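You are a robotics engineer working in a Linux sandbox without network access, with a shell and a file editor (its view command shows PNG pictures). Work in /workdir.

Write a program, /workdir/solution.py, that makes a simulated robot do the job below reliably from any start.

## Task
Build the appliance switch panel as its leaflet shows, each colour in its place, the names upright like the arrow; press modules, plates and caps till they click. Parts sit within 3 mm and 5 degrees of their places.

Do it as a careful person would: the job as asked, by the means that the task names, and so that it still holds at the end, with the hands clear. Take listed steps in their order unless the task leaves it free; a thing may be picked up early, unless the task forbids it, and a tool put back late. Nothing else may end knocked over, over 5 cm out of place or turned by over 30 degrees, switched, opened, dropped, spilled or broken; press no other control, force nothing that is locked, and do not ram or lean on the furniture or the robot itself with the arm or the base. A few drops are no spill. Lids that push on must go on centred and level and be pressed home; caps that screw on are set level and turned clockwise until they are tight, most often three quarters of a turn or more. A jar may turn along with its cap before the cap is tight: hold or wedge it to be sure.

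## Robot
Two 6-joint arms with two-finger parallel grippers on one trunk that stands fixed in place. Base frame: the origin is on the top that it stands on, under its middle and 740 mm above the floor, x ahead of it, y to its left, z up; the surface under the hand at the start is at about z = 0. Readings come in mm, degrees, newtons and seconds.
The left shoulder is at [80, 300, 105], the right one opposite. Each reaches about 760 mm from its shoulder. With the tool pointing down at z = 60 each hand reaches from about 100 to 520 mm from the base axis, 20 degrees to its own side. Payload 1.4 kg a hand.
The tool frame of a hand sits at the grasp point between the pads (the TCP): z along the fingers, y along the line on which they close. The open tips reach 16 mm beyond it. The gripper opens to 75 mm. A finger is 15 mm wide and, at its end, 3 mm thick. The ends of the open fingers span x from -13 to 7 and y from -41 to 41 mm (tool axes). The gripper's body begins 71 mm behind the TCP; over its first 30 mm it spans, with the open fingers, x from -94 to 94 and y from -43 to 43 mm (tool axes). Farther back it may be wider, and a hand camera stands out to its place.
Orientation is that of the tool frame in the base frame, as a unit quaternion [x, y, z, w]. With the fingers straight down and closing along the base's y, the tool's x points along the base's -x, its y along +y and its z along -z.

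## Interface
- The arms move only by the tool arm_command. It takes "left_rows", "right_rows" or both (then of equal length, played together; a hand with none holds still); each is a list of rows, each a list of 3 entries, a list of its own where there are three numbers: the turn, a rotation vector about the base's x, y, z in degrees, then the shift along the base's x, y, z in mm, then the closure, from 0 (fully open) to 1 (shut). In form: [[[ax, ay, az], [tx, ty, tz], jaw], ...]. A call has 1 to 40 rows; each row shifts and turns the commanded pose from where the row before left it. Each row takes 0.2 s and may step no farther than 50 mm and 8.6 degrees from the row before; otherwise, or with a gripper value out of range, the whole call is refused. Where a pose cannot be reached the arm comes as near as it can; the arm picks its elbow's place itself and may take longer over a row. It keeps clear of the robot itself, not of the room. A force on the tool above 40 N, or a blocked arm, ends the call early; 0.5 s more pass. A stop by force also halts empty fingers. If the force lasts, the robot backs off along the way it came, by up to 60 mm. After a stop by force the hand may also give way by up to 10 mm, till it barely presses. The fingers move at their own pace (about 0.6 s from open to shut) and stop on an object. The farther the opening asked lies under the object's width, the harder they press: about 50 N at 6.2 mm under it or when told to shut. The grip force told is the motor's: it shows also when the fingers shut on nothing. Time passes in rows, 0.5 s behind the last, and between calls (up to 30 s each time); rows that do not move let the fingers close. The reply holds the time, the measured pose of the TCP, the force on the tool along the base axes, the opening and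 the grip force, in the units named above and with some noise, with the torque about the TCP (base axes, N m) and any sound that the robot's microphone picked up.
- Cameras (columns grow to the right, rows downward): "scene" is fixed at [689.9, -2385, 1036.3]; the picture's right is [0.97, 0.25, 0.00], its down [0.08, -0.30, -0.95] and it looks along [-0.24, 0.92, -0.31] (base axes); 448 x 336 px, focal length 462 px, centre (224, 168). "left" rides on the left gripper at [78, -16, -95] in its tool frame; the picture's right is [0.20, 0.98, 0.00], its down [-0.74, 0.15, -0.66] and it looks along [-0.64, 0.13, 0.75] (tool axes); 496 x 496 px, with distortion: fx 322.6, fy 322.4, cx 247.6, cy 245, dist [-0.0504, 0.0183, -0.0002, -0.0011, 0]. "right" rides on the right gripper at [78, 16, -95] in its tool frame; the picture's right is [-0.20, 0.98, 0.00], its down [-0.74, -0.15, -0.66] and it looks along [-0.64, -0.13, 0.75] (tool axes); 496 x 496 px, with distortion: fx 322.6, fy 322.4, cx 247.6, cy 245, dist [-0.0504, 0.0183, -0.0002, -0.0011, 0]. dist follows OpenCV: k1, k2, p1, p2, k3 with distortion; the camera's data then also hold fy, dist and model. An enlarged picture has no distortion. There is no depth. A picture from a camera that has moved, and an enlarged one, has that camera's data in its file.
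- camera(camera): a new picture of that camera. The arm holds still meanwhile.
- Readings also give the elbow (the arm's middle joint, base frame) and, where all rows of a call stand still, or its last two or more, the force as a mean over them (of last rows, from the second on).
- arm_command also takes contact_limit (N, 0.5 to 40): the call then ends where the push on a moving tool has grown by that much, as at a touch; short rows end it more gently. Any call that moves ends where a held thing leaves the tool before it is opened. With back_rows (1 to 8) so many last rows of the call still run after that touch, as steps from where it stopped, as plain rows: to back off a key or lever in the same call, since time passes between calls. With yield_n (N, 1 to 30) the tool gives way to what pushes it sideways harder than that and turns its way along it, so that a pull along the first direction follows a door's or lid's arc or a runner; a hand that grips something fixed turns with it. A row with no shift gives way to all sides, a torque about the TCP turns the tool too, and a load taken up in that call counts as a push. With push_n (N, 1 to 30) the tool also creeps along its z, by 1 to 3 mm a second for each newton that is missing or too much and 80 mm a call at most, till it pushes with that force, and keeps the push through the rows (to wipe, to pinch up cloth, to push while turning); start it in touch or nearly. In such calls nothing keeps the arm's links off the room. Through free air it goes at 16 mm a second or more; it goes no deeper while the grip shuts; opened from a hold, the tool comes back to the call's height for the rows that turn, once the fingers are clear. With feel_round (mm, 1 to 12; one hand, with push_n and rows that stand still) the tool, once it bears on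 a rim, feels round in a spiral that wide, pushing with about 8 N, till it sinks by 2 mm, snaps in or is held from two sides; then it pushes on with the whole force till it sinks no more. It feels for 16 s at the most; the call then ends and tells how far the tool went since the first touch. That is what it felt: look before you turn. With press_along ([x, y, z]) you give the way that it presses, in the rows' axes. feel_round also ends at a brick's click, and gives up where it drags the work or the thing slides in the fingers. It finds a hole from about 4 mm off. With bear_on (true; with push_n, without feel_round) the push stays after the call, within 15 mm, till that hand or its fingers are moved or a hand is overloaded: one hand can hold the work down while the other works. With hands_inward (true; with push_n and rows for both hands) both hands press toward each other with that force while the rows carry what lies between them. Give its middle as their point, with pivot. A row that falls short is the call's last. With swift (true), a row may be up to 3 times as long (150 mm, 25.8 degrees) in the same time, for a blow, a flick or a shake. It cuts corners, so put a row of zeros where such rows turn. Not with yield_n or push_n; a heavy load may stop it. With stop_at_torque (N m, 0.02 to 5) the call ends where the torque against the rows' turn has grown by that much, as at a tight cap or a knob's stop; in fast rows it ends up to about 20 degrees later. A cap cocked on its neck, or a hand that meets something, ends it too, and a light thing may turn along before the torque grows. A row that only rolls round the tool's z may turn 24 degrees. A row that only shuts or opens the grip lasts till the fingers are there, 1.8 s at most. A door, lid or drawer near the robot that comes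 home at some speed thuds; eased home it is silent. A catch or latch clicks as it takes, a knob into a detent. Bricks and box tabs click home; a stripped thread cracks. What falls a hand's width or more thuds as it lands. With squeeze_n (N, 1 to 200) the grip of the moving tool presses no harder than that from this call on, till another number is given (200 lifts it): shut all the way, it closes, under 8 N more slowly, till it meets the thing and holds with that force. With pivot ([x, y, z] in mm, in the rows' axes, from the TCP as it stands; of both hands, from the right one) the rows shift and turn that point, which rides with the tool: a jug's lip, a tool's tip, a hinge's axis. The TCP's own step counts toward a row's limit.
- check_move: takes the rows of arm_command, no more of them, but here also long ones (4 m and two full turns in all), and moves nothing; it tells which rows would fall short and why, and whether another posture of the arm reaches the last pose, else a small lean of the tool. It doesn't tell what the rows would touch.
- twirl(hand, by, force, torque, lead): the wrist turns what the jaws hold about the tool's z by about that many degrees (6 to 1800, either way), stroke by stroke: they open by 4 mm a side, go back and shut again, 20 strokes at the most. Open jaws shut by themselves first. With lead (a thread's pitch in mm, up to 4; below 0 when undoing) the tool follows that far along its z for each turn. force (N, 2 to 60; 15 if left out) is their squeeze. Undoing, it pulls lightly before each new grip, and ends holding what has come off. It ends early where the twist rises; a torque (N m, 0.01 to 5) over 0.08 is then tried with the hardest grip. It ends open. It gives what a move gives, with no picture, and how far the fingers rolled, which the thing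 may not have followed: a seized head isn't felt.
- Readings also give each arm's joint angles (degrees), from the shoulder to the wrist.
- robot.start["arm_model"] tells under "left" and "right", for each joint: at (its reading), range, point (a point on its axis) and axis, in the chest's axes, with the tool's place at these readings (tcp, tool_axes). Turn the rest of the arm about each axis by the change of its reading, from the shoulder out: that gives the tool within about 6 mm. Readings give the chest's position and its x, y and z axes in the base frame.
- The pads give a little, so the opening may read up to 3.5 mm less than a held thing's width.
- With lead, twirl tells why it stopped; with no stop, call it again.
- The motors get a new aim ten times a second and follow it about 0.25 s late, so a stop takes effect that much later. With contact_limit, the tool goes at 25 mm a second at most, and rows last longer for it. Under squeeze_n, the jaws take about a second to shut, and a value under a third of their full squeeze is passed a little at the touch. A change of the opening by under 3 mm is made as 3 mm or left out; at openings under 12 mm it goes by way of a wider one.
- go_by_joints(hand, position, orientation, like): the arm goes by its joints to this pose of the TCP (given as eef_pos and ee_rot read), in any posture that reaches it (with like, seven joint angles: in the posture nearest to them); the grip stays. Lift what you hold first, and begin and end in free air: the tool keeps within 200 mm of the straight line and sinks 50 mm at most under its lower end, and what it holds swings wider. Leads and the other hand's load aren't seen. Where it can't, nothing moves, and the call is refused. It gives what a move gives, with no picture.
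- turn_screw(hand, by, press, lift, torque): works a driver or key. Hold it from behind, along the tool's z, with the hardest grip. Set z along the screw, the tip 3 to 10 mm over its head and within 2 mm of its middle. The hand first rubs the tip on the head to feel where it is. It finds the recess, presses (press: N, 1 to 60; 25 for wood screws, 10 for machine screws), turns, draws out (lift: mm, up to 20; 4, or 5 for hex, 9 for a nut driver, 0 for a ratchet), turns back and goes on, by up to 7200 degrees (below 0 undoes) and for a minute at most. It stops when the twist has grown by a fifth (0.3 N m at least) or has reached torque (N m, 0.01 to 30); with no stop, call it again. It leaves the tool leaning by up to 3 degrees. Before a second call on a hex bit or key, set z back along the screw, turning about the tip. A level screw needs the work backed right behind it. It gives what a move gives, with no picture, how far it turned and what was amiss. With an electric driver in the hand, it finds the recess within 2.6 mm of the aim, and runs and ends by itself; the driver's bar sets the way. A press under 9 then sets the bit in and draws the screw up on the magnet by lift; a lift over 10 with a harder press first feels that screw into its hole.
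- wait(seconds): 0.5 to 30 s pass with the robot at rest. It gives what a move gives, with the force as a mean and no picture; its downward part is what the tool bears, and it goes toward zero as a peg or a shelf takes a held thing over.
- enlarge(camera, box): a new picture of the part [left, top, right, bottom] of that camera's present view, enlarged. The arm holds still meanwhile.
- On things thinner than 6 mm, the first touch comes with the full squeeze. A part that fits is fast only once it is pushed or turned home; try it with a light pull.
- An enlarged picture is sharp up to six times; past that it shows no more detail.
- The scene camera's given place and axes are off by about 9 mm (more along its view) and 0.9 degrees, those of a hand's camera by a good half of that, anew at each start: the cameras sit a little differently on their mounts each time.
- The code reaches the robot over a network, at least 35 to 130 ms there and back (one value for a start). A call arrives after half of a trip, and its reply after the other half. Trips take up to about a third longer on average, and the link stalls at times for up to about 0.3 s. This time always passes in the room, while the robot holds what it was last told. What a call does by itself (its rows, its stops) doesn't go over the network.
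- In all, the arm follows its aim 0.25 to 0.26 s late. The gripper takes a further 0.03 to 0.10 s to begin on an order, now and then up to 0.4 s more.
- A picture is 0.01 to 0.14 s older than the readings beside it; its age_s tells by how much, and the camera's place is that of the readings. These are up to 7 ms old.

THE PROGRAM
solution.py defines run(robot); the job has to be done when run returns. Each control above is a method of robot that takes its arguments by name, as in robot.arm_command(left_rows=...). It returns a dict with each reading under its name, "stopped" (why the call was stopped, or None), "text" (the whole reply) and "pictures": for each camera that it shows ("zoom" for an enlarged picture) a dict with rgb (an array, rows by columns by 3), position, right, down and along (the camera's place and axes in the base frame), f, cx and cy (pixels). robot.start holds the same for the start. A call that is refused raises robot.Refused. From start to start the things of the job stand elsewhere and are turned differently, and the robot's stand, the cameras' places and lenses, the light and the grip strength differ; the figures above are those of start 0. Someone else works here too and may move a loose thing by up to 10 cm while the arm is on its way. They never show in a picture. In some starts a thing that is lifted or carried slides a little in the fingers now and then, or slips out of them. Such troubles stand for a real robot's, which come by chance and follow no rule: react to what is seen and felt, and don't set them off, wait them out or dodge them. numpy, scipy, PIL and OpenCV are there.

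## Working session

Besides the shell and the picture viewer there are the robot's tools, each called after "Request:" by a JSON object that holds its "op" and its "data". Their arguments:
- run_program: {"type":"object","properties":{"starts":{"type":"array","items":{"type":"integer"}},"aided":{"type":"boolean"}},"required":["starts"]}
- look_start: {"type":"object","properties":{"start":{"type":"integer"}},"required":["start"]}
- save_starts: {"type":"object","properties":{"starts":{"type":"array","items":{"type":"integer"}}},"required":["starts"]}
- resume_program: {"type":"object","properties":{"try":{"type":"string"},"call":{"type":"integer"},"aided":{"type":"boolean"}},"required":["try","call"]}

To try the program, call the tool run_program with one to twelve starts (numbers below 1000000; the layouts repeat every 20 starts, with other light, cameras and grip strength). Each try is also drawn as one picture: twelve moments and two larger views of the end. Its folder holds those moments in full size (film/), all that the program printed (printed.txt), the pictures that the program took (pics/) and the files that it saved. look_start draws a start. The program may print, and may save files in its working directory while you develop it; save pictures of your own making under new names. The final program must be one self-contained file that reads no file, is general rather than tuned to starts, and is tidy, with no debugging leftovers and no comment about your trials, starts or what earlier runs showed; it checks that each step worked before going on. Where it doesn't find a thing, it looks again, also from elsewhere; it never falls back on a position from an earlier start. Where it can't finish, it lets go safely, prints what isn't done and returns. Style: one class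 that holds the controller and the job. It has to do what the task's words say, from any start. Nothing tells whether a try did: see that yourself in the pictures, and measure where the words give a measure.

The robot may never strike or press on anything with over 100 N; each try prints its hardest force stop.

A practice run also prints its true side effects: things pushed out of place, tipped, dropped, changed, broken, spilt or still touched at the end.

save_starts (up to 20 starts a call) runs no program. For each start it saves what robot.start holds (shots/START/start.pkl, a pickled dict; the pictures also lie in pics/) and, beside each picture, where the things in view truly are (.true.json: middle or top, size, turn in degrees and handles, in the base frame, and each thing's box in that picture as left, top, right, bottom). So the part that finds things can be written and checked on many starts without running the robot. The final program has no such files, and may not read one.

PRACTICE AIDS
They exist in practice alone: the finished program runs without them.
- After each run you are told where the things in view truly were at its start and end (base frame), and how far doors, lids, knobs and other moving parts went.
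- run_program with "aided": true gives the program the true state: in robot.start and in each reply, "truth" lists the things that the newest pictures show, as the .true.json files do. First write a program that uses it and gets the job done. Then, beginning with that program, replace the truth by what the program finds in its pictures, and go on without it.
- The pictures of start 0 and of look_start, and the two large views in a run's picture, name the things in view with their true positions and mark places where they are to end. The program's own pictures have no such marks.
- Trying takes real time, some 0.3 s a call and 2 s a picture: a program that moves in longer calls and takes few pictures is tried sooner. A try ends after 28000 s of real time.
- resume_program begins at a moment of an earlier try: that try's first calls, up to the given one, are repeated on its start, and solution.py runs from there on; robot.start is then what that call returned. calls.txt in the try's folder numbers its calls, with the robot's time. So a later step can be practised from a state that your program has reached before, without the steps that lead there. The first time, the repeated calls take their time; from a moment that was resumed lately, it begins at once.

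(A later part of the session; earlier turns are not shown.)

```bash
cd /workdir/dev; cat p5_job.py | head -260
```

```text
    # ------------------------------------------------------------------ planning

    def room(self, tool, opening, without):
        """How near the hand comes to the table or to anything but the given thing."""
        points = carry(tool, hand_points(opening))
        return min([points[:, 2].min()] + [distance_to(thing.shape, carry(inverse(thing.pose), points))
                                           for thing in self.things if thing is not without])

    def spare(self, tool, width, without):
        """How much wider than a part the fingers can open round it, or 0 if they don't fit at all."""
        for spare, margin in ((16, 3.0), (12, 2.5), (8, 1.5), (4, 0.2)):
            opening = width + spare
            if self.room(tool, opening, without) > 0.1 and self.room(shift(z=3) @ tool, opening, without) > margin:
                return spare
        return 0

    def twist(self, tool):
        """About how far the wrist has to roll for a pose of the tool."""
        return abs(heading(spin("z", 180 - self.bearing(tool[:3, 3])) @ tool))

    def goal(self, slot):
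        """Where a slot's part belongs, given where the panel or its holder has come to sit."""
        return (slot.base.thing.pose @ inverse(slot.base.place) if slot.base else self.panel.pose) @ slot.place

    def release_height(self, thing, tool, width):
        """How far above a pose of the tool the fingers have room to let a part go, or None."""
        for height in (1.5, 5.0, 8.0) if thing.kind == "fuse" else (1.5,):
            if self.room(shift(z=height) @ tool, width + 3, thing) > 0.2:
                return height
        return None

    def can_put(self, thing, tool, width):
        """Whether the hand can bring a part down to a pose of the tool, and let go of it there."""
        return (self.posture(shift(z=KINDS[thing.kind].rim + 6) @ tool, 3) is not None
                and self.release_height(thing, tool, width) is not None)

    def can_see(self, thing, tool):
        """Whether the upper half of a part lies open to the camera, with the tool at a pose."""
        corners = carry(thing.pose, thing.shape.corners)
        upper = corners[corners[:, 2] > corners[:, 2].max() - 0.55 * np.ptp(corners[:, 2])]
        points = np.vstack([(tool @ self.mount)[:3, 3], upper])
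        views = [(other.shape, carry(inverse(other.pose), points)) for other in self.things if other is not thing]
        return np.any([hidden_by(shape, seen[0], seen[1:]) for shape, seen in views], axis=0).mean() < 0.35

    def can_take(self, thing, plan):
        """Whether the hand can get at a part in a plan's way. Notes in the plan how wide it may open."""
        tool = thing.pose @ plan.grasp
        taking = self.posture(tool, 4)
        if taking is None or self.posture(shift(z=12) @ tool, 2) is None or not self.can_see(thing, tool):
            return False
        plan.spare = self.spare(tool, plan.width, thing)
        return plan.spare > 0 and self.can_reach(taking + (0, 0, 2, 2, 0, 0))

    def plan_seating(self, thing, goal):
        """The best way to hold a part so that it can be both taken and put in its place, or None."""
        if lean(thing.pose) >= 20:
            return None
        options = []
        for plan, turn in itertools.product(seating_plans(thing), KINDS[thing.kind].turns):
            place = goal @ spin("z", turn)
            cost = (plan.cost + 0.08 * (self.twist(thing.pose @ plan.grasp) + self.twist(place @ plan.grasp))
                    + 0.3 * abs(heading(inverse(thing.pose) @ place)))
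            options.append((cost, plan, turn))
        barred = set()
        for _, plan, turn in sorted(options, key=lambda option: option[0]):
            if id(plan) not in barred and self.can_put(thing, goal @ spin("z", turn) @ plan.grasp, plan.width):
                if self.can_take(thing, plan):
                    plan.turn = turn
                    return plan
                barred.add(id(plan))
        return None

    def plan_moving(self, thing, most=180.0):
        """The way to hold a part that lets the hand turn it the farthest upright, or None."""
        plans = [plan for plan in moving_plans(thing) if plan.cost < most]
        plans.sort(key=lambda plan: plan.cost + 0.03 * self.twist(thing.pose @ plan.grasp))
        return next((plan for plan in plans if self.can_take(thing, plan)), None)

    def choose_part(self, slot):
        """A loose part for a slot and the way to hold it, or None. A part that lies on the panel goes first."""
        parts = [thing for thing in self.loose_parts()
                 if thing.kind == slot.kind and thing.colour in (slot.colour, None)]
        parts = [thing for thing in parts if lowest(thing.shape, thing.pose) > TILE_TOP - 3] or parts
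        for planner in (lambda thing: self.plan_seating(thing, self.goal(slot)), self.plan_moving):
            for thing in parts:
                plan = planner(thing)
                if plan:
                    return thing, plan
        return None

    def free_spots(self, thing, rest):
        """The poses in which a part could lie at a rest with room round it, those easiest to reach first."""
        corners = carry(rest, thing.shape.corners)
        halo = grid(*(np.linspace(low - 14, high + 14, int((high - low) / 6) + 6)
                      for low, high in zip(corners.min(0)[:2], corners.max(0)[:2])), 3.0)
        shoulder, edge = carry(inverse(self.kit), self.joint_points[0]), self.board.shape.corners.max(0)[:2]
        spots = grid(range(-340, 341, 30), range(-205, 100, 40), 0)
        spots = spots[np.linalg.norm(carry(self.kit, spots)[:, :2], axis=1) > 260]
        spots[(np.abs(spots[:, :2]) < edge).all(1), 2] = BOARD_TOP
        for spot in sorted(spots, key=lambda spot: abs(np.linalg.norm(spot - shoulder) - 360) - 8 * spot[2]):
            for yaw in sorted(range(0, 360, 20), key=lambda yaw: abs((yaw - self.bearing(spot) + 180) % 360 - 180)):
                place = shift(*spot) @ spin("z", yaw)
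                points = carry(place, halo)
                borne = not spot[2] or (np.abs(points[:, :2]) < edge + 6).all()
                if borne and all(other is thing or distance_to(other.shape, carry(inverse(other.pose), points)) > 0
                                 for other in self.things):
                    yield place

    def ways_down(self):
        """The held part's rests that the hand can bring it near enough to, each with the pose to let go in."""
        thing, grasp = self.held, inverse(self.grip)
        most = {"frame": 0, "plate": 0, "fuse": 7}.get(thing.kind, 18)      # degrees from which it rights itself
        body, hand = carry(grasp, BODY_POINTS), carry(grasp, hand_points(self.opening))
        for rest in [*rests(thing.kind), pointing_down(0, 0) @ self.grip]:
            rolls = [rest @ spin("z", roll) for roll in range(0, 360, 5 if thing.kind in ROUND else 180)]
            turned = min(rolls, key=lambda rolled: (rolled @ grasp)[2, 2] + 2 * abs((rolled @ grasp)[2, 1]))
            hinge = np.cross((turned @ grasp)[:3, 2], (0, 0, -1))
            hinge /= np.linalg.norm(hinge) + 1e-9
            for tip in range(most + 1):
                place = grounded(thing.shape, moved(turned, np.r_[0, 0, 0, tip * hinge]))
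                low = carry(place, hand)[:, 2].min()
                if carry(place, body)[:, 2].min() > 3 and low > -4:
                    yield grounded(thing.shape, turned), shift(z=max(0.0, 0.8 - low)) @ place
                    break

    def can_set_down(self, tool):
        """Whether the hand can take a pose, and open there with room to spare."""
        angles, opening = self.posture(tool, 4), self.opening + 12
        return (angles is not None and self.posture(shift(z=20) @ tool, 3) is not None
                and self.room(tool, opening, self.held) >= 0.3 and self.room(shift(z=4) @ tool, opening, self.held) >= 3
                and self.can_reach(angles))

    def is_progress(self, slot, place):
        """Whether the held part, lying at a place, could be taken anew to be seated or at least stood upright."""
        thing, held_at = self.held, self.held.pose
        thing.pose = place
        plan = self.plan_seating(thing, self.goal(slot)) if lean(place) < 1 else self.plan_moving(thing, 54)
        thing.pose = held_at
        return plan is not None

    def choose_spot(self, slot=None):
        """The pose in which to let the held part go: given a slot, so that it is better placed for that."""
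        for rest, release in self.ways_down():
            spots = (spot for spot in self.free_spots(self.held, rest)
                     if self.can_set_down(spot @ release @ inverse(self.grip)))
            for spot in itertools.islice(spots, 60):
                if not slot or self.is_progress(slot, spot @ rest):
                    return spot @ release
        return self.choose_spot() if slot else None

    # ------------------------------------------------------------------ handling

    def align(self, measure, tolerance, tries, good_enough=1.6):
        """Nudges the arm until a pose that rides with the tool meets its goal.

        measure takes a picture and gives both poses, or None if it can't tell.
        """
        tolerance = np.array(tolerance, float)
        for attempt in range(tries + 1):
            poses = measure(attempt > 0)
            if poses is None:
                return False
            error = gap(*poses)
            self.trace(attempt, error)
            if np.abs(error / tolerance).max() < 1 + (good_enough - 1) * attempt / tries:
                return True
            if attempt < tries:
                self.nudge(poses[0][:3, 3], error, tolerance)
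        return False

    def take(self, thing, plan):
        """Closes the fingers on a part. Tells whether they hold it."""
        tips = shift(z=FINGER_TIP)
        over = carry(thing.pose, thing.shape.corners)[:, 2].max() + 12 - (thing.pose @ plan.grasp @ tips)[2, 3]

        def measure(settled, rise):
            if not ((self.look([thing], settled) or self.look_by(thing)) and (settled or self.refit(thing, 6))):
                return None
            goal = shift(z=rise) @ thing.pose @ plan.grasp
            angles = self.easy_posture(goal) if rise else None
            return self.tool @ tips, (goal if angles is None else self.tool_at(angles)) @ tips

        self.rise()
        self.jaw = 1 - min(plan.width + plan.spare, FULL_OPENING) / FULL_OPENING
        if not self.travel(thing.pose @ plan.grasp) or measure(False, over) is None:
            return False
        self.straight(shift(z=over) @ thing.pose @ plan.grasp, 20.0)
        side = min(2.0, plan.spare / 6)
        if not self.align(lambda settled: measure(settled, over), (side, side, 4, 2.5, 2.5, 2), 12):
            return False
        self.straight(shift(z=1.5) @ thing.pose @ plan.grasp, 8.0)
        if not self.align(lambda settled: measure(settled, 0), (1.2, 1.2, 0.8, 2, 2, 2), 16, 2.0):
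            return False
        self.set_opening(0, squeeze_n=KINDS[thing.kind].squeeze)
        self.look([thing])
        spread = (2, 2, 0.15, 1, 1, 2) if lean(thing.pose) < 1 else (2, 2, 0.5, 3, 3, 3)
        place, self.grip_share = self.fit_thing(thing, spread, 4, self.close_up(thing))
        self.note("closed", self.opening, self.reply["right_grasp_force"], gap(thing.pose, place), self.grip_share, quiet=True)
        self.overlay("closed")
        if not -3.5 < self.opening - plan.width < 1.5 or self.grip_share < 0.5:
            self.set_opening(plan.width + plan.spare)
            return False
        thing.pose, self.held, self.grip, self.grip_width = place, thing, inverse(self.tool) @ place, self.opening
        self.clicked = False
        return True

    def check_fit(self, slot):
        """Looks at the held part and at its place. Tells whether both are seen, and about where they should be."""
        expected = self.tool
        self.look()
        if not self.refit_held() or not (self.view.share > 0.55 or self.look()):
            return False
        if slot.base:
            holder = slot.base.thing
            holder.pose = self.goal(slot.base)
            place, share = self.fit_thing(holder, ON_LEVEL, 0, self.close_up(holder))
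            self.note("holder", gap(holder.pose, place), share, quiet=True)
            if share > 0.55 and np.abs(gap(holder.pose, place)[:2]).max() < 1.5:
                holder.pose = place
        return self.view.share > 0.5 and np.abs(gap(expected, self.tool)[:3]).max() < 12

    def arrive(self, slot, turn):
        """Carries the held part to high above its slot. Tells whether the way down is clear."""
        self.straight(shift(z=16) @ self.tool, 4.0)
        for _ in range(2):
            if self.travel(self.goal(slot) @ spin("z", turn) @ inverse(self.grip)) and self.check_fit(slot):
                self.overlay("arrived")
                slot.tried = True
                return True
            self.note("ASTRAY", slot.name, self.view.share)
            self.overlay("astray")
            self.find_panel()
        return False

    def enter(self, slot, turn, aside):
        """Brings the held part over its place and lowers it past the rim. Tells whether it went in."""
        thing, kind = self.held, KINDS[slot.kind]

        def above(height):
            return shift(*aside, kind.rim + height) @ self.goal(slot) @ spin("z", turn)

        def measure(settled):
            if not self.look(settled=settled):
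                return None
            return self.landing(thing.pose, thing.pose[2, 3] - above(0)[2, 3]), above(4)

        self.straight(above(6) @ inverse(self.grip), 10.0)
        if not self.check_fit(slot):
            return False
        self.align(measure, (1.5, 1.5, 1.5, 0.8, 0.8, max(0.8, kind.fit[5])), 6)
        for _ in range(3):
            if not self.align(measure, kind.fit, 30, 2.0):
                return False
            grip = self.grip
            self.refit_held()
            if np.abs(to_twist(inverse(grip) @ self.grip) / kind.fit).max() < 1.5:
                break
        self.overlay("hover")
        self.sink(thing.pose[:3, 3], thing.pose[2, 3] - above(-6)[2, 3])
        self.look()
```

```bash
cd /workdir/dev; sed -n 260,500p p5_job.py
```

```text
        self.look()
        if slot.kind == "cap":
            self.refit_held()       # it swings between the fingers if it meets the fuse
        self.state("sunk", above(-kind.rim))
        if thing.pose[2, 3] > above(-2.5)[2, 3] or lean(thing.pose) > 10:
            self.note("STALLED", slot.name, aside, thing.pose[2, 3] - slot.place[2, 3])
            self.overlay("stalled")
        return thing.pose[2, 3] < above(-2.5)[2, 3] and lean(thing.pose) < 10

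    def press(self):
        """Presses down ever harder with the fingertips: firmly in any case, and more till a click is heard."""
        for force in (8, 14, 20, 26, 32, 36, 40, 44):
            if force > 32 and self.clicked or not self.push(carry(self.tool, (0, 0, FINGER_TIP)), force):
                break
            self.note("push", force, self.clicked, self.reply.get("right_mean force"), self.tool[:3, 3], quiet=True)
        self.play([self.joints] * 2)

    def draw_up(self):
        """Lifts the fingers out from between the parts, at first by the shoulder alone."""
        self.sink(self.tool[:3, 3], -8)
        self.straight(shift(z=18) @ self.tool)

    def press_home(self, slot):
        """Lowers a part that has entered its place. One with a latch is pressed firmly; tells whether it clicked."""
        thing, kind = self.held, KINDS[slot.kind]
        height = thing.pose[2, 3] - slot.place[2, 3]
        if not kind.catch:
            release = self.release_height(thing, shift(z=-height) @ self.tool, self.opening + 1) or 1.5
            if height > release + 1.5:
                self.sink(thing.pose[:3, 3], height - release)
            return True
        if height > kind.catch + 3:
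            self.straight(shift(z=kind.catch - 1 - height) @ self.tool, 3.0)
        self.press()
        if not self.clicked:
            self.note("NO CLICK", slot.name)
        return self.clicked

    def let_go(self):
        """Opens the fingers as far as there is room, and draws them up."""
        thing, width = self.held, self.opening + 1
        thing.pose, self.held = self.tool @ self.grip, None
        self.play([self.joints] * 2)
        self.set_opening(width + max(3.5, min(12, self.spare(shift(z=4) @ self.tool, width, thing))))
        self.draw_up()

    def sits(self, thing, slot):
        """Whether the last view shows a part in a slot's place."""
        thing.pose = self.goal(slot)
        view = self.close_up(thing)
        place, share = self.fit_thing(thing, ON_LEVEL, 3, view)
        self.note("sits", slot.name, gap(thing.pose, place), share, quiet=share > 0.55 and np.abs(gap(thing.pose, place)[:3]).max() < 2)
        self.overlay("sits", view)
        return share > 0.5 and np.abs(gap(thing.pose, place)[:2]).max() < 3

    def put(self, slot, plan):
        """Takes the held part to a slot, presses it home and lets go. Tells whether it sits there."""
        thing, kind = self.held, KINDS[slot.kind]

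        def goes_home(aside):
            tool = self.goal(slot) @ spin("z", plan.turn) @ inverse(self.grip)
            held_well = abs(self.opening - plan.width) < 3.5 and lean(self.grip @ plan.grasp) < 30
            return (held_well and self.can_put(thing, tool, plan.width)
                    and self.enter(slot, plan.turn, aside) and self.press_home(slot))

        offs = [np.abs(gap(self.goal(slot) @ spin("z", turn), thing.pose)) for turn in kind.turns]
        if any((off < (3, 3, kind.rim - 2.5, 5, 5, 20)).all() for off in offs):
            self.press_home(slot)       # it has fallen into its slot
        elif not (self.arrive(slot, plan.turn) and any(goes_home(aside) for aside in ASIDES)):
            return False
        self.let_go()
        self.look([thing])
        return self.sits(thing, slot) or self.clicked

    def press_again(self, slot):
        """Presses on a seated part with the fingertips, astride what may stand in its middle."""
        opening, height = {"plate": (38.0, 10.0), "holder": (20.0, CAP_HIGH + 6)}.get(slot.kind, (4.0, 10.0))
        top, tips = self.goal(slot) @ shift(z=slot.thing.shape.corners[:, 2].max() + height), shift(z=FINGER_TIP)
        hovers = [top @ pointing_down(yaw, pitch) for pitch in range(0, 41, 5) for yaw in (0, 180)]
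        hover = next((hover for hover in hovers if self.posture(hover @ inverse(tips), 3) is not None), None)

        def measure(settled):
            return (self.landing(self.tool @ tips, height), hover) if self.look(settled=settled) else None

        self.rise()
        self.jaw, self.clicked = 1 - opening / FULL_OPENING, False
        if hover is None or not (self.travel(hover @ inverse(tips)) and self.look()):
            return
        self.straight(hover @ inverse(tips))
        if self.align(measure, (0.8, 0.8, 2, 3, 3, 2), 16):
            self.sink((self.tool @ tips)[:3, 3], height)
            self.overlay("again")
            self.press()
            self.overlay("again", self.take_view())
            self.sink(self.tool[:3, 3], 2 - height)
            self.draw_up()

    def check_latches(self, last):
        """Presses the parts round the last slot once more if fewer latches were heard to hold than should."""
        seated = [slot for slot in itertools.chain(*self.steps) if slot.thing and KINDS[slot.kind].catch]
        for slot in sorted(seated, key=lambda slot: np.linalg.norm(slot.place - last.place))[:6]:
            if self.latches + self.doubtful_latches < len(seated):
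                self.note("PRESS AGAIN", slot.name, self.latches, len(seated))
                self.press_again(slot)
        self.doubtful_latches = len(seated) - self.latches

    def set_down(self, slot=None):
        """Stands the held part on a free spot, as upright as the hand can turn it."""
        thing = self.held

        def measure(settled):
            return (self.landing(thing.pose, 8), shift(z=8) @ place) if self.look(settled=settled) else None

        self.straight(shift(z=16) @ self.tool, 4.0)
        self.rise()
        self.look()
        self.refit_held()
        if thing.kind == "fuse" and lean(self.grip) < 90:
            self.grip = self.grip @ OTHER_END
        place = self.choose_spot(slot)
        if place is None or not self.travel(place @ inverse(self.grip)):
            raise RuntimeError(f"there is no room to set a {thing.kind} down")
        self.note("SET DOWN", thing.kind, place[:3, 3].round(), heading(place), lean(place), 180 - lean(place @ inverse(self.grip)))
        self.look()
        self.straight(shift(z=8) @ place @ inverse(self.grip))
        self.align(measure, (4, 4, 4, 1.2, 1.2, 5), 8)
        self.overlay("setdown")
        self.sink(thing.pose[:3, 3], thing.pose[2, 3] - place[2, 3] + 0.5)
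        self.let_go()

    # ------------------------------------------------------------------ the job

    def try_part(self, slot, thing, plan):
        """Takes a part and seats it, or else sets it down for a better grip. Tells whether it is seated."""
        try:
            if self.take(thing, plan) and plan.turn is not None and self.put(slot, plan):
                return True
            if self.held:
                self.set_down(slot)
        except LookupError:
            self.note("SLIPPED", slot.name, (self.tool @ self.grip)[:3, 3].round())
            thing.pose, self.held = self.tool @ self.grip, None
        return False

    def fill(self, slot):
        """Fetches a part for a slot and puts it in. A part that got away is searched for and taken anew."""
        refusals = 0
        for _ in range(14):
            choice = self.choose_part(slot)
            if choice is None:
                refusals += 1
                if refusals > 2:
                    raise RuntimeError(f"no part within reach was found for the {slot.name}")
                unfit = [thing for thing in self.loose_parts() if thing.kind == slot.kind]
            else:
                thing, plan = choice
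                self.note("part", slot.name, to_twist(thing.pose).round(), to_twist(inverse(pointing_down(0, 0)) @ thing.pose @ plan.grasp).round(), plan.width, plan.spare, plan.turn, quiet=plan.turn is not None and lean(thing.pose) < 1)
                if self.try_part(slot, thing, plan):
                    slot.thing, thing.on_panel, thing.spread = thing, True, ON_LEVEL
                    self.dump("placed")
                    return
                unfit = [thing]
            self.note("AGAIN", slot.name, [thing.pose[:3, 3].round() for thing in unfit])
            for thing in unfit:
                self.forget(thing)
            self.dump("lost")
            self.search((unfit[0] if unfit else self.panel).pose[:3, 3])
        raise RuntimeError(f"the {slot.name} could not be seated")

    def prepare(self):
        """Finds the kit, reads the labels and the leaflet, and finds the parts."""
        self.find_kit()
        labels = self.read_labels()
        self.steps = leaflet_steps(self.read_leaflet(), labels)
        self.survey()
        if self.missing():
            self.search(self.panel.pose[:3, 3])
        self.note("kit", [slot.name for slot in self.steps[1] + self.steps[4]], self.missing(), quiet=True)
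        self.dump("surveyed")

    def build(self):
        """Fills the slots in the leaflet's order."""
        for slot in itertools.chain(*self.steps):
            if not slot.thing:
                self.fill(slot)
                self.check_latches(slot)

    def check_result(self):
        """Looks at the parts that are on show. Gives the slots in which none was seen."""
        doubtful = [slot for slot in itertools.chain(*self.steps) if slot.kind in ("switch", "plate", "cap")]
        self.find_panel()
        for turn in (0, 45, -45):
            if doubtful and self.look_at(self.panel.pose[:3, 3], (), turn):
                self.overlay("end")
                doubtful = [slot for slot in doubtful if not self.sits(slot.thing, slot)]
        return doubtful

    def withdraw(self):
        """Sets down whatever the hand holds, and lifts it clear."""
        try:
            if self.held:
                self.set_down()
        except LookupError:
            self.held = None
        self.rise()

    def run(self):
        try:
            self.prepare()
            self.build()
            unseen = [slot.name for slot in self.check_result()]
            print(f"Not seen in place: {', '.join(unseen)}." if unseen else "The panel is built.")
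            if self.doubtful_latches > 0:
                print(f"Not heard to click: {self.doubtful_latches} of the latches.")
        except Exception as trouble:    # whatever stops the job, the hand still has to let go safely
            self.note(traceback.format_exc()[-220:])
            open_slots = [slot.name for slot in itertools.chain(*self.steps) if not slot.thing]
            undone = ", ".join(open_slots) or ("the last check" if self.steps else "the whole panel")
            print(f"Stopped: {trouble}. Not done: {undone}.")
        try:
            self.withdraw()
        except (RuntimeError, self.robot.Refused) as trouble:
            print(f"The hand is not clear: {trouble}.")


def run(robot):
    PanelBuilder(robot).run()
```

```bash
cd /workdir/dev; cat p4_find.py
```

```text
    # ------------------------------------------------------------------ finding

    def find_kit(self):
        """Looks round the shoulder until the panel is seen, and takes the kit's frame from it."""
        calibrated = self.calibrate_mount(self.view)
        self.straight(shift(z=50) @ self.tool, 25.0)
        for reach, turn in itertools.product((300, 420), (0, -45, 45, -90)):
            self.kit, self.sightings = np.eye(4), []
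            tool = self.lookout(self.joint_points[0] * (1, 1, 0) + carry(spin("z", turn), (reach, 0, 30)), 320)
            if tool is None or not self.travel(tool):
                continue
            calibrated = calibrated or self.calibrate_mount(self.take_view())
            view = self.take_view()
            read, fits = view.camera, []
            for kit in guess_kits(view):
                view.camera = inverse(kit) @ read
                view.camera = self.fit_camera(view, self.things, 44, (15, 15, 15, 4, 4, 4))[0]
                fits.append(self.fit_camera(view, self.things, 8, (3, 3, 3, 1, 1, 1)))
            view.camera, share = max(fits, key=lambda found: found[1], default=(read, 0.0))
            if share > 0.65:
                self.kit = read @ inverse(view.camera)
                self.learn(view.camera @ inverse(self.mount))
                return
        raise RuntimeError("the panel was not found")

    def look_at(self, point, without=(), turn=0.0):
        """Takes the hand to where it sees a point, and looks. Tells whether that worked."""
        tool = self.lookout((*point[:2], 20.0), 290.0, turn)
        return tool is not None and self.can_reach(self.posture(tool)) and self.travel(tool) and self.look(without)

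    def move_panel(self, place):
        step = place @ inverse(self.panel.pose)
        for thing in self.things:
            if thing.on_panel:
                thing.pose = step @ thing.pose

    def find_panel(self):
        """Looks whether the panel has been shifted on the board, and if so where to."""
        before = self.panel.pose
        for aside in (0, 120, -120):
            if not self.look_at(before[:2, 3] + (aside, 0), [thing for thing in self.things if thing.on_panel]):
                continue
            fits = [self.fit_thing(self.panel, ON_LEVEL, 3)]
            if fits[0][1] < 0.65:
                stances = [spin("z", heading(before) + yaw) for yaw in range(-45, 46, 2)]
                for place in self.likely_poses("panel", [stances], before[:2, 3], 110, 2, 4):
                    self.move_panel(place)
                    fits.append(self.fit_thing(self.panel, ON_LEVEL, 4))
            place, share = max(fits, key=lambda found: found[1])
            self.note("panel", gap(before, place), share, quiet=share > 0.6 and np.abs(gap(before, place)).max() < 4)
            self.move_panel(place if share > 0.55 and np.abs(gap(before, place)).max() > 4 else before)
            if share > 0.55:
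                return

    def read_labels(self):
        """The fuses' colours, from the labels on the panel."""
        patch = grid(range(-9, 10), range(-5, 6), 0)
        for point in ((0, -20), (0, -80), (40, -60), (-40, -60)):
            if self.look_at(point):
                labels = [self.colours_at(self.view, self.panel, patch + (x, LABEL_ROW, TILE_TOP)) for x in WINDOWS]
                if min(len(label) for label in labels) > 120:
                    self.note("labels", [np.mean(colour_names(label) == "red").round(2) for label in labels], quiet=True)
                    return ["red" if np.mean(colour_names(label) == "red") > 0.12 else "black" for label in labels]
        raise RuntimeError("the labels could not be read")

    def read_leaflet(self):
        """The switches' order, from the leaflet's pictures. The hand looks for them from over the panel."""
        for yaw, pitch in itertools.product((90, 60, 120, 30, 150), (40, 28)):
            self.travel(shift(0, -20, 190) @ pointing_down(yaw, pitch))
            self.look()
            for left in (0, 236, 118):
                order = switch_order(self.enlarged([left, 30, left + 260, 290]))
                if order:
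                    self.locate_leaflet()
                    return order
        raise RuntimeError("the leaflet could not be read")

    def locate_leaflet(self):
        """Notes where the last view shows the leaflet behind the board, so that the hand keeps clear of it."""
        behind = self.board.shape.corners[:, 1].max() + 15
        stances = [spin("z", yaw) for yaw in np.arange(-12, 12.1, 1.5)]
        fits = [self.fit_thing(new_thing("leaflet", place), ON_LEVEL, 6) for x in (-120, 0, 120)
                for place in self.likely_poses("leaflet", [stances], (x, behind + 60), 60, 4, 4)]
        place, share = max((fit for fit in fits if fit[0][1, 3] > behind), key=lambda fit: fit[1], default=(None, 0))
        self.note("leaflet", place is not None and to_twist(place).round(), share, quiet=share > 0.6)
        if share > 0.55:
            self.things.append(new_thing("leaflet", place))

    def stands_free(self, thing, overlap=2.5):
        """Whether a thing's pose can be: it rests on something, and reaches no deeper than that into anything."""
        edges, cores = carry(thing.pose, thing.shape.edges[:, :3]), carry(thing.pose, thing.shape.cores)
        feet = edges[edges[:, 2] < edges[:, 2].min() + 1.0] - (0, 0, 5.0 if thing.spread is ASKEW else 2.5)

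        def depth(points):
            return -min(distance_to(other.shape, carry(inverse(other.pose), points)) for other in self.things)

        return (feet[:, 2].min() < 0 or depth(feet) > 0) and depth(cores) < 0 and depth(edges) < overlap

    def inspect(self, rivals):
        """Of the parts supposed in one spot, the one that a close picture bears out, or None."""
        view, least = self.close_up(rivals[0]), {"fuse": 0.6, "cap": 0.66}.get(rivals[0].kind, 0.55)
        for thing in rivals:
            thing.pose, thing.share = self.fit_thing(thing, thing.spread, 2, view)
            self.note("rival", thing.kind, to_twist(thing.pose).round(), thing.share, thing.spread is ASKEW, quiet=True)
        thing = max(rivals, key=lambda one: one.share + 0.06 * (lean(one.pose) < 1) - 0.1 * (one.spread is ASKEW))
        return thing if thing.share > least and self.looks_right(thing, view) else None

    def looks_right(self, thing, view):
        """Whether a supposed part has the colours of its kind. Reads its own colour, and which way round it is."""
        def shade(patch):
            colours = self.colours_at(view, thing, patch)
            return np.median(colours, axis=0) if len(colours) > 2 else np.full(3, np.nan)

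        def sleeve(radius, heights):
            return [carry(spin("z", angle), (radius, 0, z)) for angle in range(0, 360, 15) for z in heights]

        top = thing.shape.corners[:, 2].max()
        if thing.kind == "fuse":
            body, ends = shade(sleeve(3.0, (11, 13, 15, 17))), shade(sleeve(3.12, (2, 4, 21, 23)))
            self.note("inspect fuse", body.round(), ends.round(), quiet=True)
            thing.colour = "red" if colour_names(body) == "red" else "black"
            return body[1] < 0.75 * ends[1]
        if thing.kind == "cap":
            self.note("inspect cap", shade(sleeve(7.5, (4, 8, 12))).round(), np.median(self.view.smooth), quiet=True)
            return shade(sleeve(7.5, (4, 8, 12))).max() < 1.1 * np.median(self.view.smooth)
        if thing.kind in LONG:
            colour = shade(grid(np.arange(-68, 69, 4), (-21, 21), top))
        else:
            colour = shade(np.vstack([grid((-4, 0, 4), (-12, -9, 9, 12), top), grid((-10.5, 10.5), (-8, 0, 8), 35.5),
                                      grid((-6, 0, 6), (-15, 15), 35.5)]))
        self.note("inspect", thing.kind, colour.round(), quiet=True)
        if np.isnan(colour).any():
            return lean(thing.pose) > 150
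        if thing.kind == "switch" and lean(thing.pose) < 20:
            thing.colour = str(colour_names(colour))
            return thing.colour in SWITCH_COLOURS and self.read_name(thing, view)
        return (colour_names(colour) in SWITCH_COLOURS) if thing.kind == "switch" else colour_names(colour) == "grey"

    def read_name(self, thing, view):
        """Turns a switch's pose so that its name is upright: the name is on the lower half of the rocker."""
        lettering = []
        for side in (-1, 1):
            half = grid(np.arange(-7, 7.1, 0.5), side * np.arange(4.5, 10, 0.5), MODULE_HIGH + 0.4)
            colours = self.colours_at(view, thing, half)
            if len(colours) < 150:
                return False
            lettering.append(np.log(colours + 4).std(0).max())
        self.note("name", thing.colour, np.array(lettering), quiet=lettering[0] > 3 * lettering[1])
        if lettering[1] > lettering[0]:
            thing.pose = thing.pose @ spin("z", 180)
        return max(lettering) > 2 * min(lettering)

    def missing(self):
        return [name for name, kind in KINDS.items() if sum(thing.kind == name for thing in self.things) < kind.count]

    def loose_parts(self):
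        return [thing for thing in self.things if thing.kind in KINDS and not thing.on_panel]

    def forget(self, thing):
        self.things = [other for other in self.things if other is not thing]

    def standing_places(self, kind, centre, strayed):
        """The poses round a point at which the last view may show a part. A stray one may lie anyhow."""
        shape, eye = SHAPES[kind], self.view.camera[:3, 3]
        small, long = kind in ROUND, kind in LONG
        levels = LEVELS if strayed else (BOARD_TOP, RAIL_TOP)
        scanned = levels if long else (BOARD_TOP, BOX_TOP) if strayed else (BOARD_TOP,)
        groups = []
        for rest, level in itertools.product(rests(kind) if strayed else [np.eye(4)], scanned):
            step = 4 if long else 10 if lean(rest) % 180 or not small else 360
            span = 180 if small or not lean(rest) % 180 else 360
            groups.append([shift(z=level) @ spin("z", yaw) @ rest for yaw in range(0, span, step)])
        middle = shape.corners.mean(0)
        reversal = shift(*middle) @ spin("y", 180) @ shift(*-middle)
        for place in self.likely_poses(kind, groups, centre, 170, 1 if small else 2, 8):
            ray, floor = carry(place, middle) - eye, lowest(shape, place)
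            ends = [np.eye(4), reversal] if kind == "cap" and 0 < lean(place) < 180 else [np.eye(4)]
            for level, end in itertools.product(levels, ends):
                if abs(level - floor) < (1 if long else 33):
                    yield shift(*(ray * (level - floor) / ray[2])) @ place @ end

    def seated_places(self, kind):
        """The poses that a part may have in a hole of the rack or in an open slot."""
        places = [shift(*hole, RACK_SEAT) for hole in RACK_HOLES] if kind == "fuse" else []
        for slot in next((step for step in self.steps if not all(slot.thing for slot in step)), ()):
            if slot.kind == kind and slot.tried and not slot.thing:
                places += [shift(z=height) @ self.goal(slot) for height in {0.0, KINDS[kind].catch or 0.0}]
        return places

    def supposed_parts(self, kind, centre, strayed):
        """The parts of a kind that the last view may show round a point, each with its share of edges."""
        for place in self.seated_places(kind):
            thing = new_thing(kind, place)
            if np.linalg.norm(place[:2, 3] - centre) < 140:
                thing.share, thing.seated = max(0.5, self.fit_thing(thing, ON_LEVEL, 2)[1]) + 0.1, True
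                yield thing
        for place in self.standing_places(kind, centre, strayed) if strayed or kind != "fuse" else ():
            thing = new_thing(kind, place)
            if not self.stands_free(thing, np.inf):
                continue
            thing.pose, thing.share = self.fit_thing(thing, ON_LEVEL, 3)
            if strayed and thing.share > 0.3:
                place, better = self.fit_thing(thing, ASKEW, 3)
                if better > thing.share + 0.1:
                    thing.pose, thing.spread, thing.share = place, ASKEW, better - 0.1
            if thing.share > (0.38 if strayed and kind in ROUND else 0.5) and self.stands_free(thing):
                self.note("seen", kind, to_twist(thing.pose).round(), thing.share, thing.spread is ASKEW, quiet=True)
                yield thing

    def sight(self, centre, strayed):
        """Adds the missing parts that the last view shows round a point."""
        def pixel(thing):
            return project(self.view, carry(inverse(self.view.camera) @ thing.pose, thing.shape.corners.mean(0)))

        supposed = [thing for kind in self.missing() for thing in self.supposed_parts(kind, centre, strayed)]
        supposed.sort(key=lambda thing: -thing.share)
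        while supposed:
            first = supposed[0]
            near = [thing.kind == first.kind and np.linalg.norm(pixel(thing) - pixel(first)) < 14 for thing in supposed]
            rivals = [thing for thing in itertools.compress(supposed, near) if thing.seated or self.stands_free(thing)]
            supposed = [thing for thing, rival in zip(supposed, near) if not rival]
            known = any(np.linalg.norm(pixel(other) - pixel(first)) < 8 for other in self.loose_parts())
            thing = self.inspect(rivals[:8]) if rivals and first.kind in self.missing() and not known else None
            if thing:
                self.things.insert(0 if strayed else len(self.things), thing)      # a stray part is used first
                self.note("found", thing.kind, thing.colour, to_twist(thing.pose).round(), thing.share, thing.spread is ASKEW, quiet=not strayed)
                self.overlay("found")

    def review(self):
        """Forgets the loose parts that should be plain in the last view and aren't there."""
        for thing in self.loose_parts():
            shown = self.in_sight(self.view, carry(thing.pose, thing.shape.corners), (), 380).mean()
            if thing.kind != "fuse" and shown > 0.6 and self.fit_thing(thing, thing.spread, 3)[1] < 0.45:
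                self.note("review", thing.kind, thing.pose[:2, 3].round())
                self.forget(thing)

    def survey(self):
        """Looks all over the board for the parts as they are laid out."""
        for centre in BOARD_STATIONS:
            if self.missing() and self.look_at(centre):
                self.overlay("search")
                self.sight(centre, False)

    def search(self, near):
        """Looks for the missing parts from two sides round a point, then all over the board and round it."""
        self.rise()
        self.set_opening(FULL_OPENING)
        self.find_panel()
        stations = sorted(BOARD_STATIONS + OTHER_STATIONS, key=lambda point: np.linalg.norm(near[:2] - point))
        turn = next(self.search_turns)
        for centre, turn in [(near[:2], turn), (near[:2], turn + 60)] + [(centre, 0) for centre in stations]:
            if self.missing() and self.look_at(centre, (), turn):
                self.overlay("search")
                self.review()
                self.sight(centre, True)
```

```bash
cd /workdir/dev; cat off.py; cat h8.py; cat debug.py; ls /tmp/*.pkl; ls /workdir; ls /workdir/runs 2>/dev/null | tail -20
```

```text
import sys,pickle,glob,types
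sys.path.insert(0,'/workdir')
exec(''.join(open('/workdir/dev/'+f).read() for f in ('p1_model.py','p2_arm.py','p3_see.py','p4_find.py','p5_job.py','debug.py')))
def builder(st):
    r=types.SimpleNamespace(start=pickle.load(open(f'/workdir/shots/{st%20}/start.pkl','rb')))
    b=Dev(r);b.nominal();return b
def view_of(d,bal=1.):
    v=make_view(dict(rgb=d['rgb'],f=d['focal'][0],fy=d['focal'][1],cx=d['centre'][0]+.5,cy=d['centre'][1]+.5,right=d['read'][:3,0],down=d['read'][:3,1],along=d['read'][:3,2],position=d['read'][:3,3]),bal)
    v.camera=d['camera'];return v
import json
def load(f,bal=1.):
    d=json.load(open(f[:-3]+'json'));d['rgb']=cv2.imread(f)[...,::-1].copy();return make_view(d,bal)
def saved(run,n):
    f=sorted(glob.glob(f'/workdir/runs/{run}*/v{n:04d}*.pkl'))[0];d=pickle.load(open(f,'rb'))
    b=builder(0);b.view=view_of(d,d['bal']);b.mount=d['mount'];b.kit=d['kit'];b.balance=d['bal']
    b.reply=dict(b.reply,right_gripper_width=d['opening'])
    b.things=[new_thing(k,p) for k,p,_ in d['things']]
    for t,e in zip(b.things,d['things']): t.on_panel=e[2]
    b.board,b.panel=[[t for t in b.things if t.kind==k][0] for k in('board','panel')]
    return b
def replay(run,pic,state=None):
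    r=sorted(glob.glob(f'/workdir/runs/{run}*'))[0]
    d=pickle.load(open(sorted(glob.glob(r+f'/state_{state or ""}*'))[0],'rb'))
    b=builder(0);told=b.mount;b.__dict__.update(d);b.patch()
    b.view=load(f'{r}/pics/{pic:03d}_right.png',b.balance);b.view.camera=inverse(b.kit)@b.view.read@inverse(told)@b.mount
    b.view.camera,s=b.fit_camera(b.view,b.kit_things(),44,(8,8,8,3,3,3));print('share',s)
    return b
def picmap(r):
    calls=[int(l.split()[0]) for l in open(r+'/calls.txt') if l.split()[3] in('camera','enlarge')]
    pics=sorted((f for f in glob.glob(r+'/pics/*.png') if not f.split('/')[-1].startswith('000')),key=lambda f:int(f.split('/')[-1].split('_')[0]))
    assert len(calls)==len(pics),(len(calls),len(pics))
    return dict(zip(calls,pics))
def at_call(r,n,pm=None):
    """builder with the last dumped state before call n and the last whole picture up to n"""
    pm=pm or picmap(r);st=[f for f in sorted(glob.glob(r+'/state_*')) if int(f.split('state_')[1][:4])<=n][-1]
    b=builder(0);d=pickle.load(open(st,'rb'));b.__dict__.update(d);b.patch()
    told=builder_told(r)
    f=[pm[k] for k in sorted(pm) if k<=n and 'right' in pm[k]][-1]
    b.view=load(f,b.balance);tool=b.view.read@inverse(told)
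    q=b.solve(tool,np.array([np.degrees(np.arctan2(*(tool[:2,3]-b.joint_points[0,:2])[::-1])),20,85,65,90,0]))
    b.joints=q;b.offsets=b.bias;b.view.camera=b.tool@b.mount
    return b
def builder_told(r):
    d=json.load(open(r+'/pics/000_right.json'));st=int(r.split('start')[-1].split('/')[0])
    return builder(st).mount
def show(b,things,out,k=2):
    v=b.view;im=cv2.resize(v.rgb[...,::-1],None,fx=k,fy=k,interpolation=cv2.INTER_CUBIC)
    P,_=b.visible_edges(v,things)
    for x,y in ((project(v,carry(inverse(v.camera),P))+.5)*k).astype(int): im[y-1:y+1,x-1:x+1]=(255,0,255)
    im=im[::-1,::-1].copy()
    if out: cv2.imwrite(out,im)
    return im
from off import *
kind=sys.argv[1]
b=builder(0);b.things=[];b.reply=dict(b.reply,right_gripper_width=51.)
ims=[];best=[]
for d in pickle.load(open(f'/tmp/{kind}_held.pkl','rb')):
    b.mount=d['mount'];b.view=view_of(d,d['bal']);fits=[]
    for dx in range(-6,7,2):
      for dz in (-1.5,0,1.5):
        t=new_thing(kind,d['grip']@shift(dx,0,dz));p,s=b.fit_thing(t,(2,2,2,2,2,2),2);fits.append((s,to_twist(inverse(d['grip'])@p),p))
    fits.sort(key=lambda f:-f[0]);s0,t0,p0=fits[0]
    other=next((f for f in fits if np.abs(f[1]-t0)[:2].max()>0.8),(0,t0))
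    print(d['r'][-12:],d['pitch'],'closed',d['closed'],'held',d['held'],'best',round(s0,2),t0,'| other',round(other[0],2),other[1][:3]-t0[:3],sum(np.abs(f[1]-t0)[:2].max()<0.8 for f in fits))
    best.append(p0)
pickle.dump(best,open(f'/tmp/{kind}_best.pkl','wb'))


import time,pickle,traceback
np.set_printoptions(precision=2,suppress=True,linewidth=220)
def log(line,quiet=False):
    open('log.txt','a').write(line+'\n')
    if not quiet: print(line[:230])
class Spy:
    n=0;last_move=0;pics=0
    def __init__(s,r): s.r=r
    def __getattr__(s,k):
        f=getattr(s.r,k)
        if k in('start','Refused'): return f
        def g(**a):
            s.n+=1;d=f(**a)
            if k in('arm_command','go_by_joints'): s.last_move=s.n
            if k in('camera','enlarge'): s.pics+=1
            x=[l for l in d['text'].split('\n') if not l.startswith(('left_','right_','chest','clock','right joints allow','stops so far','stopped in'))]
            if k in('camera','enlarge','check_move'): x=[l for l in x if 'heard' in l]
            if x or d.get('stopped'): log(f"!! {s.n} {k} {d.get('clock')} {d.get('stopped')} {x}",k=='arm_command' and x==['heard: snap'] and not d.get('stopped'))
            return d
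        return g
class Dev(PanelBuilder):
    verbose=False
    @property
    def nc(self): return self.robot.n
    @classmethod
    def restore(cls,robot,path):
        b=cls.__new__(cls);d=pickle.load(open('/workdir/runs/'+path,'rb'));b.__dict__.update(d);b.robot=Spy(robot);b.robot.n=int(path.split('state_')[1][:4]);b.reply=robot.start
        b.patch()
        return b
    def patch(b):
        for t in b.things:
            t.shape=SHAPES[t.kind];t.spread=ASKEW if getattr(t,'spread',None)==ASKEW else ON_LEVEL
            if not hasattr(t,'on_panel'): t.on_panel=t.placed or t.kind=='panel'
        b.board,b.panel=[[t for t in b.things if t.kind==k][0] for k in('board','panel')]
        b.doubtful_latches=0;b.latches=sum(bool(s.thing and KINDS[s.kind].catch) for s in itertools.chain(*b.steps))
        b.search_turns=itertools.cycle((0,-60,30,-90))
        for s in itertools.chain(*b.steps):
            s.tried=getattr(s,'tried',False)
            if s.kind not in('fuse','cap'): s.base=None
        for s in itertools.chain(*b.steps):
            if s.thing: s.thing.pose=b.goal(s)
    def __init__(self,robot): super().__init__(Spy(robot))
    def note(self,*a,quiet=False):
        log(' '.join(str(round(float(x),2) if isinstance(x,(float,np.floating)) else x) for x in (self.nc,)+a),quiet and not self.verbose)
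    def trace(self, attempt, error):
        self.last=(attempt,error,round(self.view.share,2))
    def align(self,*a,**k):
        self.last=();r=super().align(*a,**k);self.note('   align',r,*self.last,quiet=r or a[2]==6);return r
    def look(self,*a,**k):
        r=super().look(*a,**k)
        if self.view.share<0.56: self.note('look',r,self.view.share,quiet=r and self.view.share>0.5);self.overlay('badlook')
        return r
    def state(self,tag,goal):
        t=self.held;r=self.reply;place,share=self.fit_thing(t,(2,2,2,2,2,2),3)
        self.note(tag,t.kind,'off',gap(goal,t.pose),'fit',gap(goal,place),share,'F',r.get('right_mean force'),self.opening,quiet=True)
    def overlay(self,name,view=None,k=2):
        v=view or self.view;im=cv2.resize(v.rgb[...,::-1],None,fx=k,fy=k,interpolation=cv2.INTER_CUBIC)
        for things,c in (([t for t in self.things if t is not self.held],(0,255,0)),([self.held] if self.held else [],(255,0,255))):
            if things:
                P,_=self.visible_edges(v,things)
                for x,y in ((project(v,carry(inverse(v.camera),P))+.5)*k).astype(int): im[y-1:y+1,x]=c
        cv2.imwrite(f'o{self.nc:04d}_{name}.jpg',im[::-1,::-1],[1,88])
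    def nominal(self):
        self.kit=shift(357,-279,0)@spin('z',-45)
        def a(k,p,c=None): t=new_thing(k,p);t.colour=c;self.things.append(t)
        for y in (4,90): a('frame',shift(-285,y,20));a('plate',shift(285,y,20))
        for k in range(4):
            a('holder',shift(-160-60*k,-85,12));a('switch',shift(160+60*k,-85,12),('yellow','blue','red','green')[k])
            a('cap',shift(163.4,-22+43*k,12));a('fuse',shift(*RACK_HOLES[k],15.2),('black','red','red','black')[k])
    def dump(self,name):
        pickle.dump({k:v for k,v in self.__dict__.items() if k not in('robot','reply','view','search_turns')},open(f'state_{self.robot.last_move:04d}_{name}.pkl','wb'))
    def report(self,f):
        t0=time.time()
        try: f()
        except Exception: log(traceback.format_exc(),True);print(traceback.format_exc()[-420:]);self.dump('error')
        log(f"END placed {sum(t.on_panel for t in self.things)-1} calls {self.nc} pics {self.robot.pics} clock {self.reply['clock']} real {time.time()-t0:.0f} cpu {time.process_time():.0f}")
/tmp/a3.pkl
/tmp/ba.pkl
/tmp/fing.pkl
/tmp/frame_best.pkl
/tmp/frame_held.pkl
/tmp/plate_best.pkl
/tmp/plate_held.pkl
dev
old
pics
runs
shots
solution.py
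start0
031_start300
031_start301
031_start302
031_start303
032_start400
032_start401
032_start402
032_start403
032_start404
032_start405
032_start406
032_start407
032_start408
032_start409
032_start410
032_start411
033_start402
033_start406
033_start407
033_start408
```

```bash
cd /workdir/dev; cat lg.py ov.py h7.py
```

```text
import sys,glob,re
run=sorted(glob.glob(f'/workdir/runs/{sys.argv[1]}*'))[0];a,b=int(sys.argv[2]),int(sys.argv[3]);skip=sys.argv[4] if len(sys.argv)>4 else 'nudge|seen|inspect'
for l in open(run+'/log.txt'):
    m=re.match(r'(?:!! )?(\d+) ',l)
    if m and a<=int(m[1])<=b and not re.search(skip,l): print(re.sub(r' +',' ',l.rstrip())[:200])
import sys,glob,cv2,numpy as np
run=sorted(glob.glob(f'/workdir/runs/{sys.argv[1]}*'))[0]
fs=[sorted(glob.glob(f'{run}/o{int(n):04d}*'))[0] for n in sys.argv[2].split(',')]
cols=int(sys.argv[3]) if len(sys.argv)>3 else 3
S=int(sys.argv[4]) if len(sys.argv)>4 else 600
ims=[]
for f in fs:
    im=cv2.imread(f)
    if len(sys.argv)>5:
        a=[int(x) for x in sys.argv[5].split(',')];im=im[a[1]:a[3],a[0]:a[2]]
    im=cv2.resize(im,(S,S*im.shape[0]//im.shape[1]),interpolation=cv2.INTER_AREA);cv2.putText(im,f.split('/')[-1][1:-4],(5,20),0,.7,(0,255,255),2);ims.append(im)
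while len(ims)%cols: ims.append(ims[0]*0)
cv2.imwrite('/tmp/m.png',np.vstack([np.hstack(ims[i:i+cols]) for i in range(0,len(ims),cols)]))
from off import *
import re
kind=sys.argv[1];out=[]
for r in sorted(glob.glob('/workdir/runs/028_*')+glob.glob('/workdir/runs/033_*')):
    L=open(r+'/log.txt').read().split('\n');pm=picmap(r)
    for i,l in enumerate(L):
        m=re.match(r'(\d+) part %s \d \[(.*?)\] \[(.*?)\]'%kind,l)
        if not m: continue
        rest=[x for x in L[i+1:i+200]]
        k=next((j for j,x in enumerate(rest) if re.match(r'\d+ (held|part|AGAIN)',x)),None)
        if k is None or 'held' not in rest[k]: continue
        n=int(rest[k].split()[0]);closed=[x for x in rest[:k] if ' closed ' in x][0]
        P=from_twist(np.array(m[2].split(),float));grasp=inverse(P)@pointing_down(0,0)@from_twist(np.array(m[3].split(),float))
        b=at_call(r,n,pm);b.reply=dict(b.reply,right_gripper_width=51.);b.things=[]
        out.append(dict(r=r,n=n,rgb=b.view.rgb,focal=b.view.focal,centre=b.view.centre,read=b.view.read,camera=b.mount,bal=b.balance,mount=b.mount,grip=inverse(grasp),closed=closed.split()[-1],held=rest[k].split()[-3],pitch=round(180-lean(grasp))))
pickle.dump(out,open(f'/tmp/{kind}_held.pkl','wb'));print(len(out))
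```

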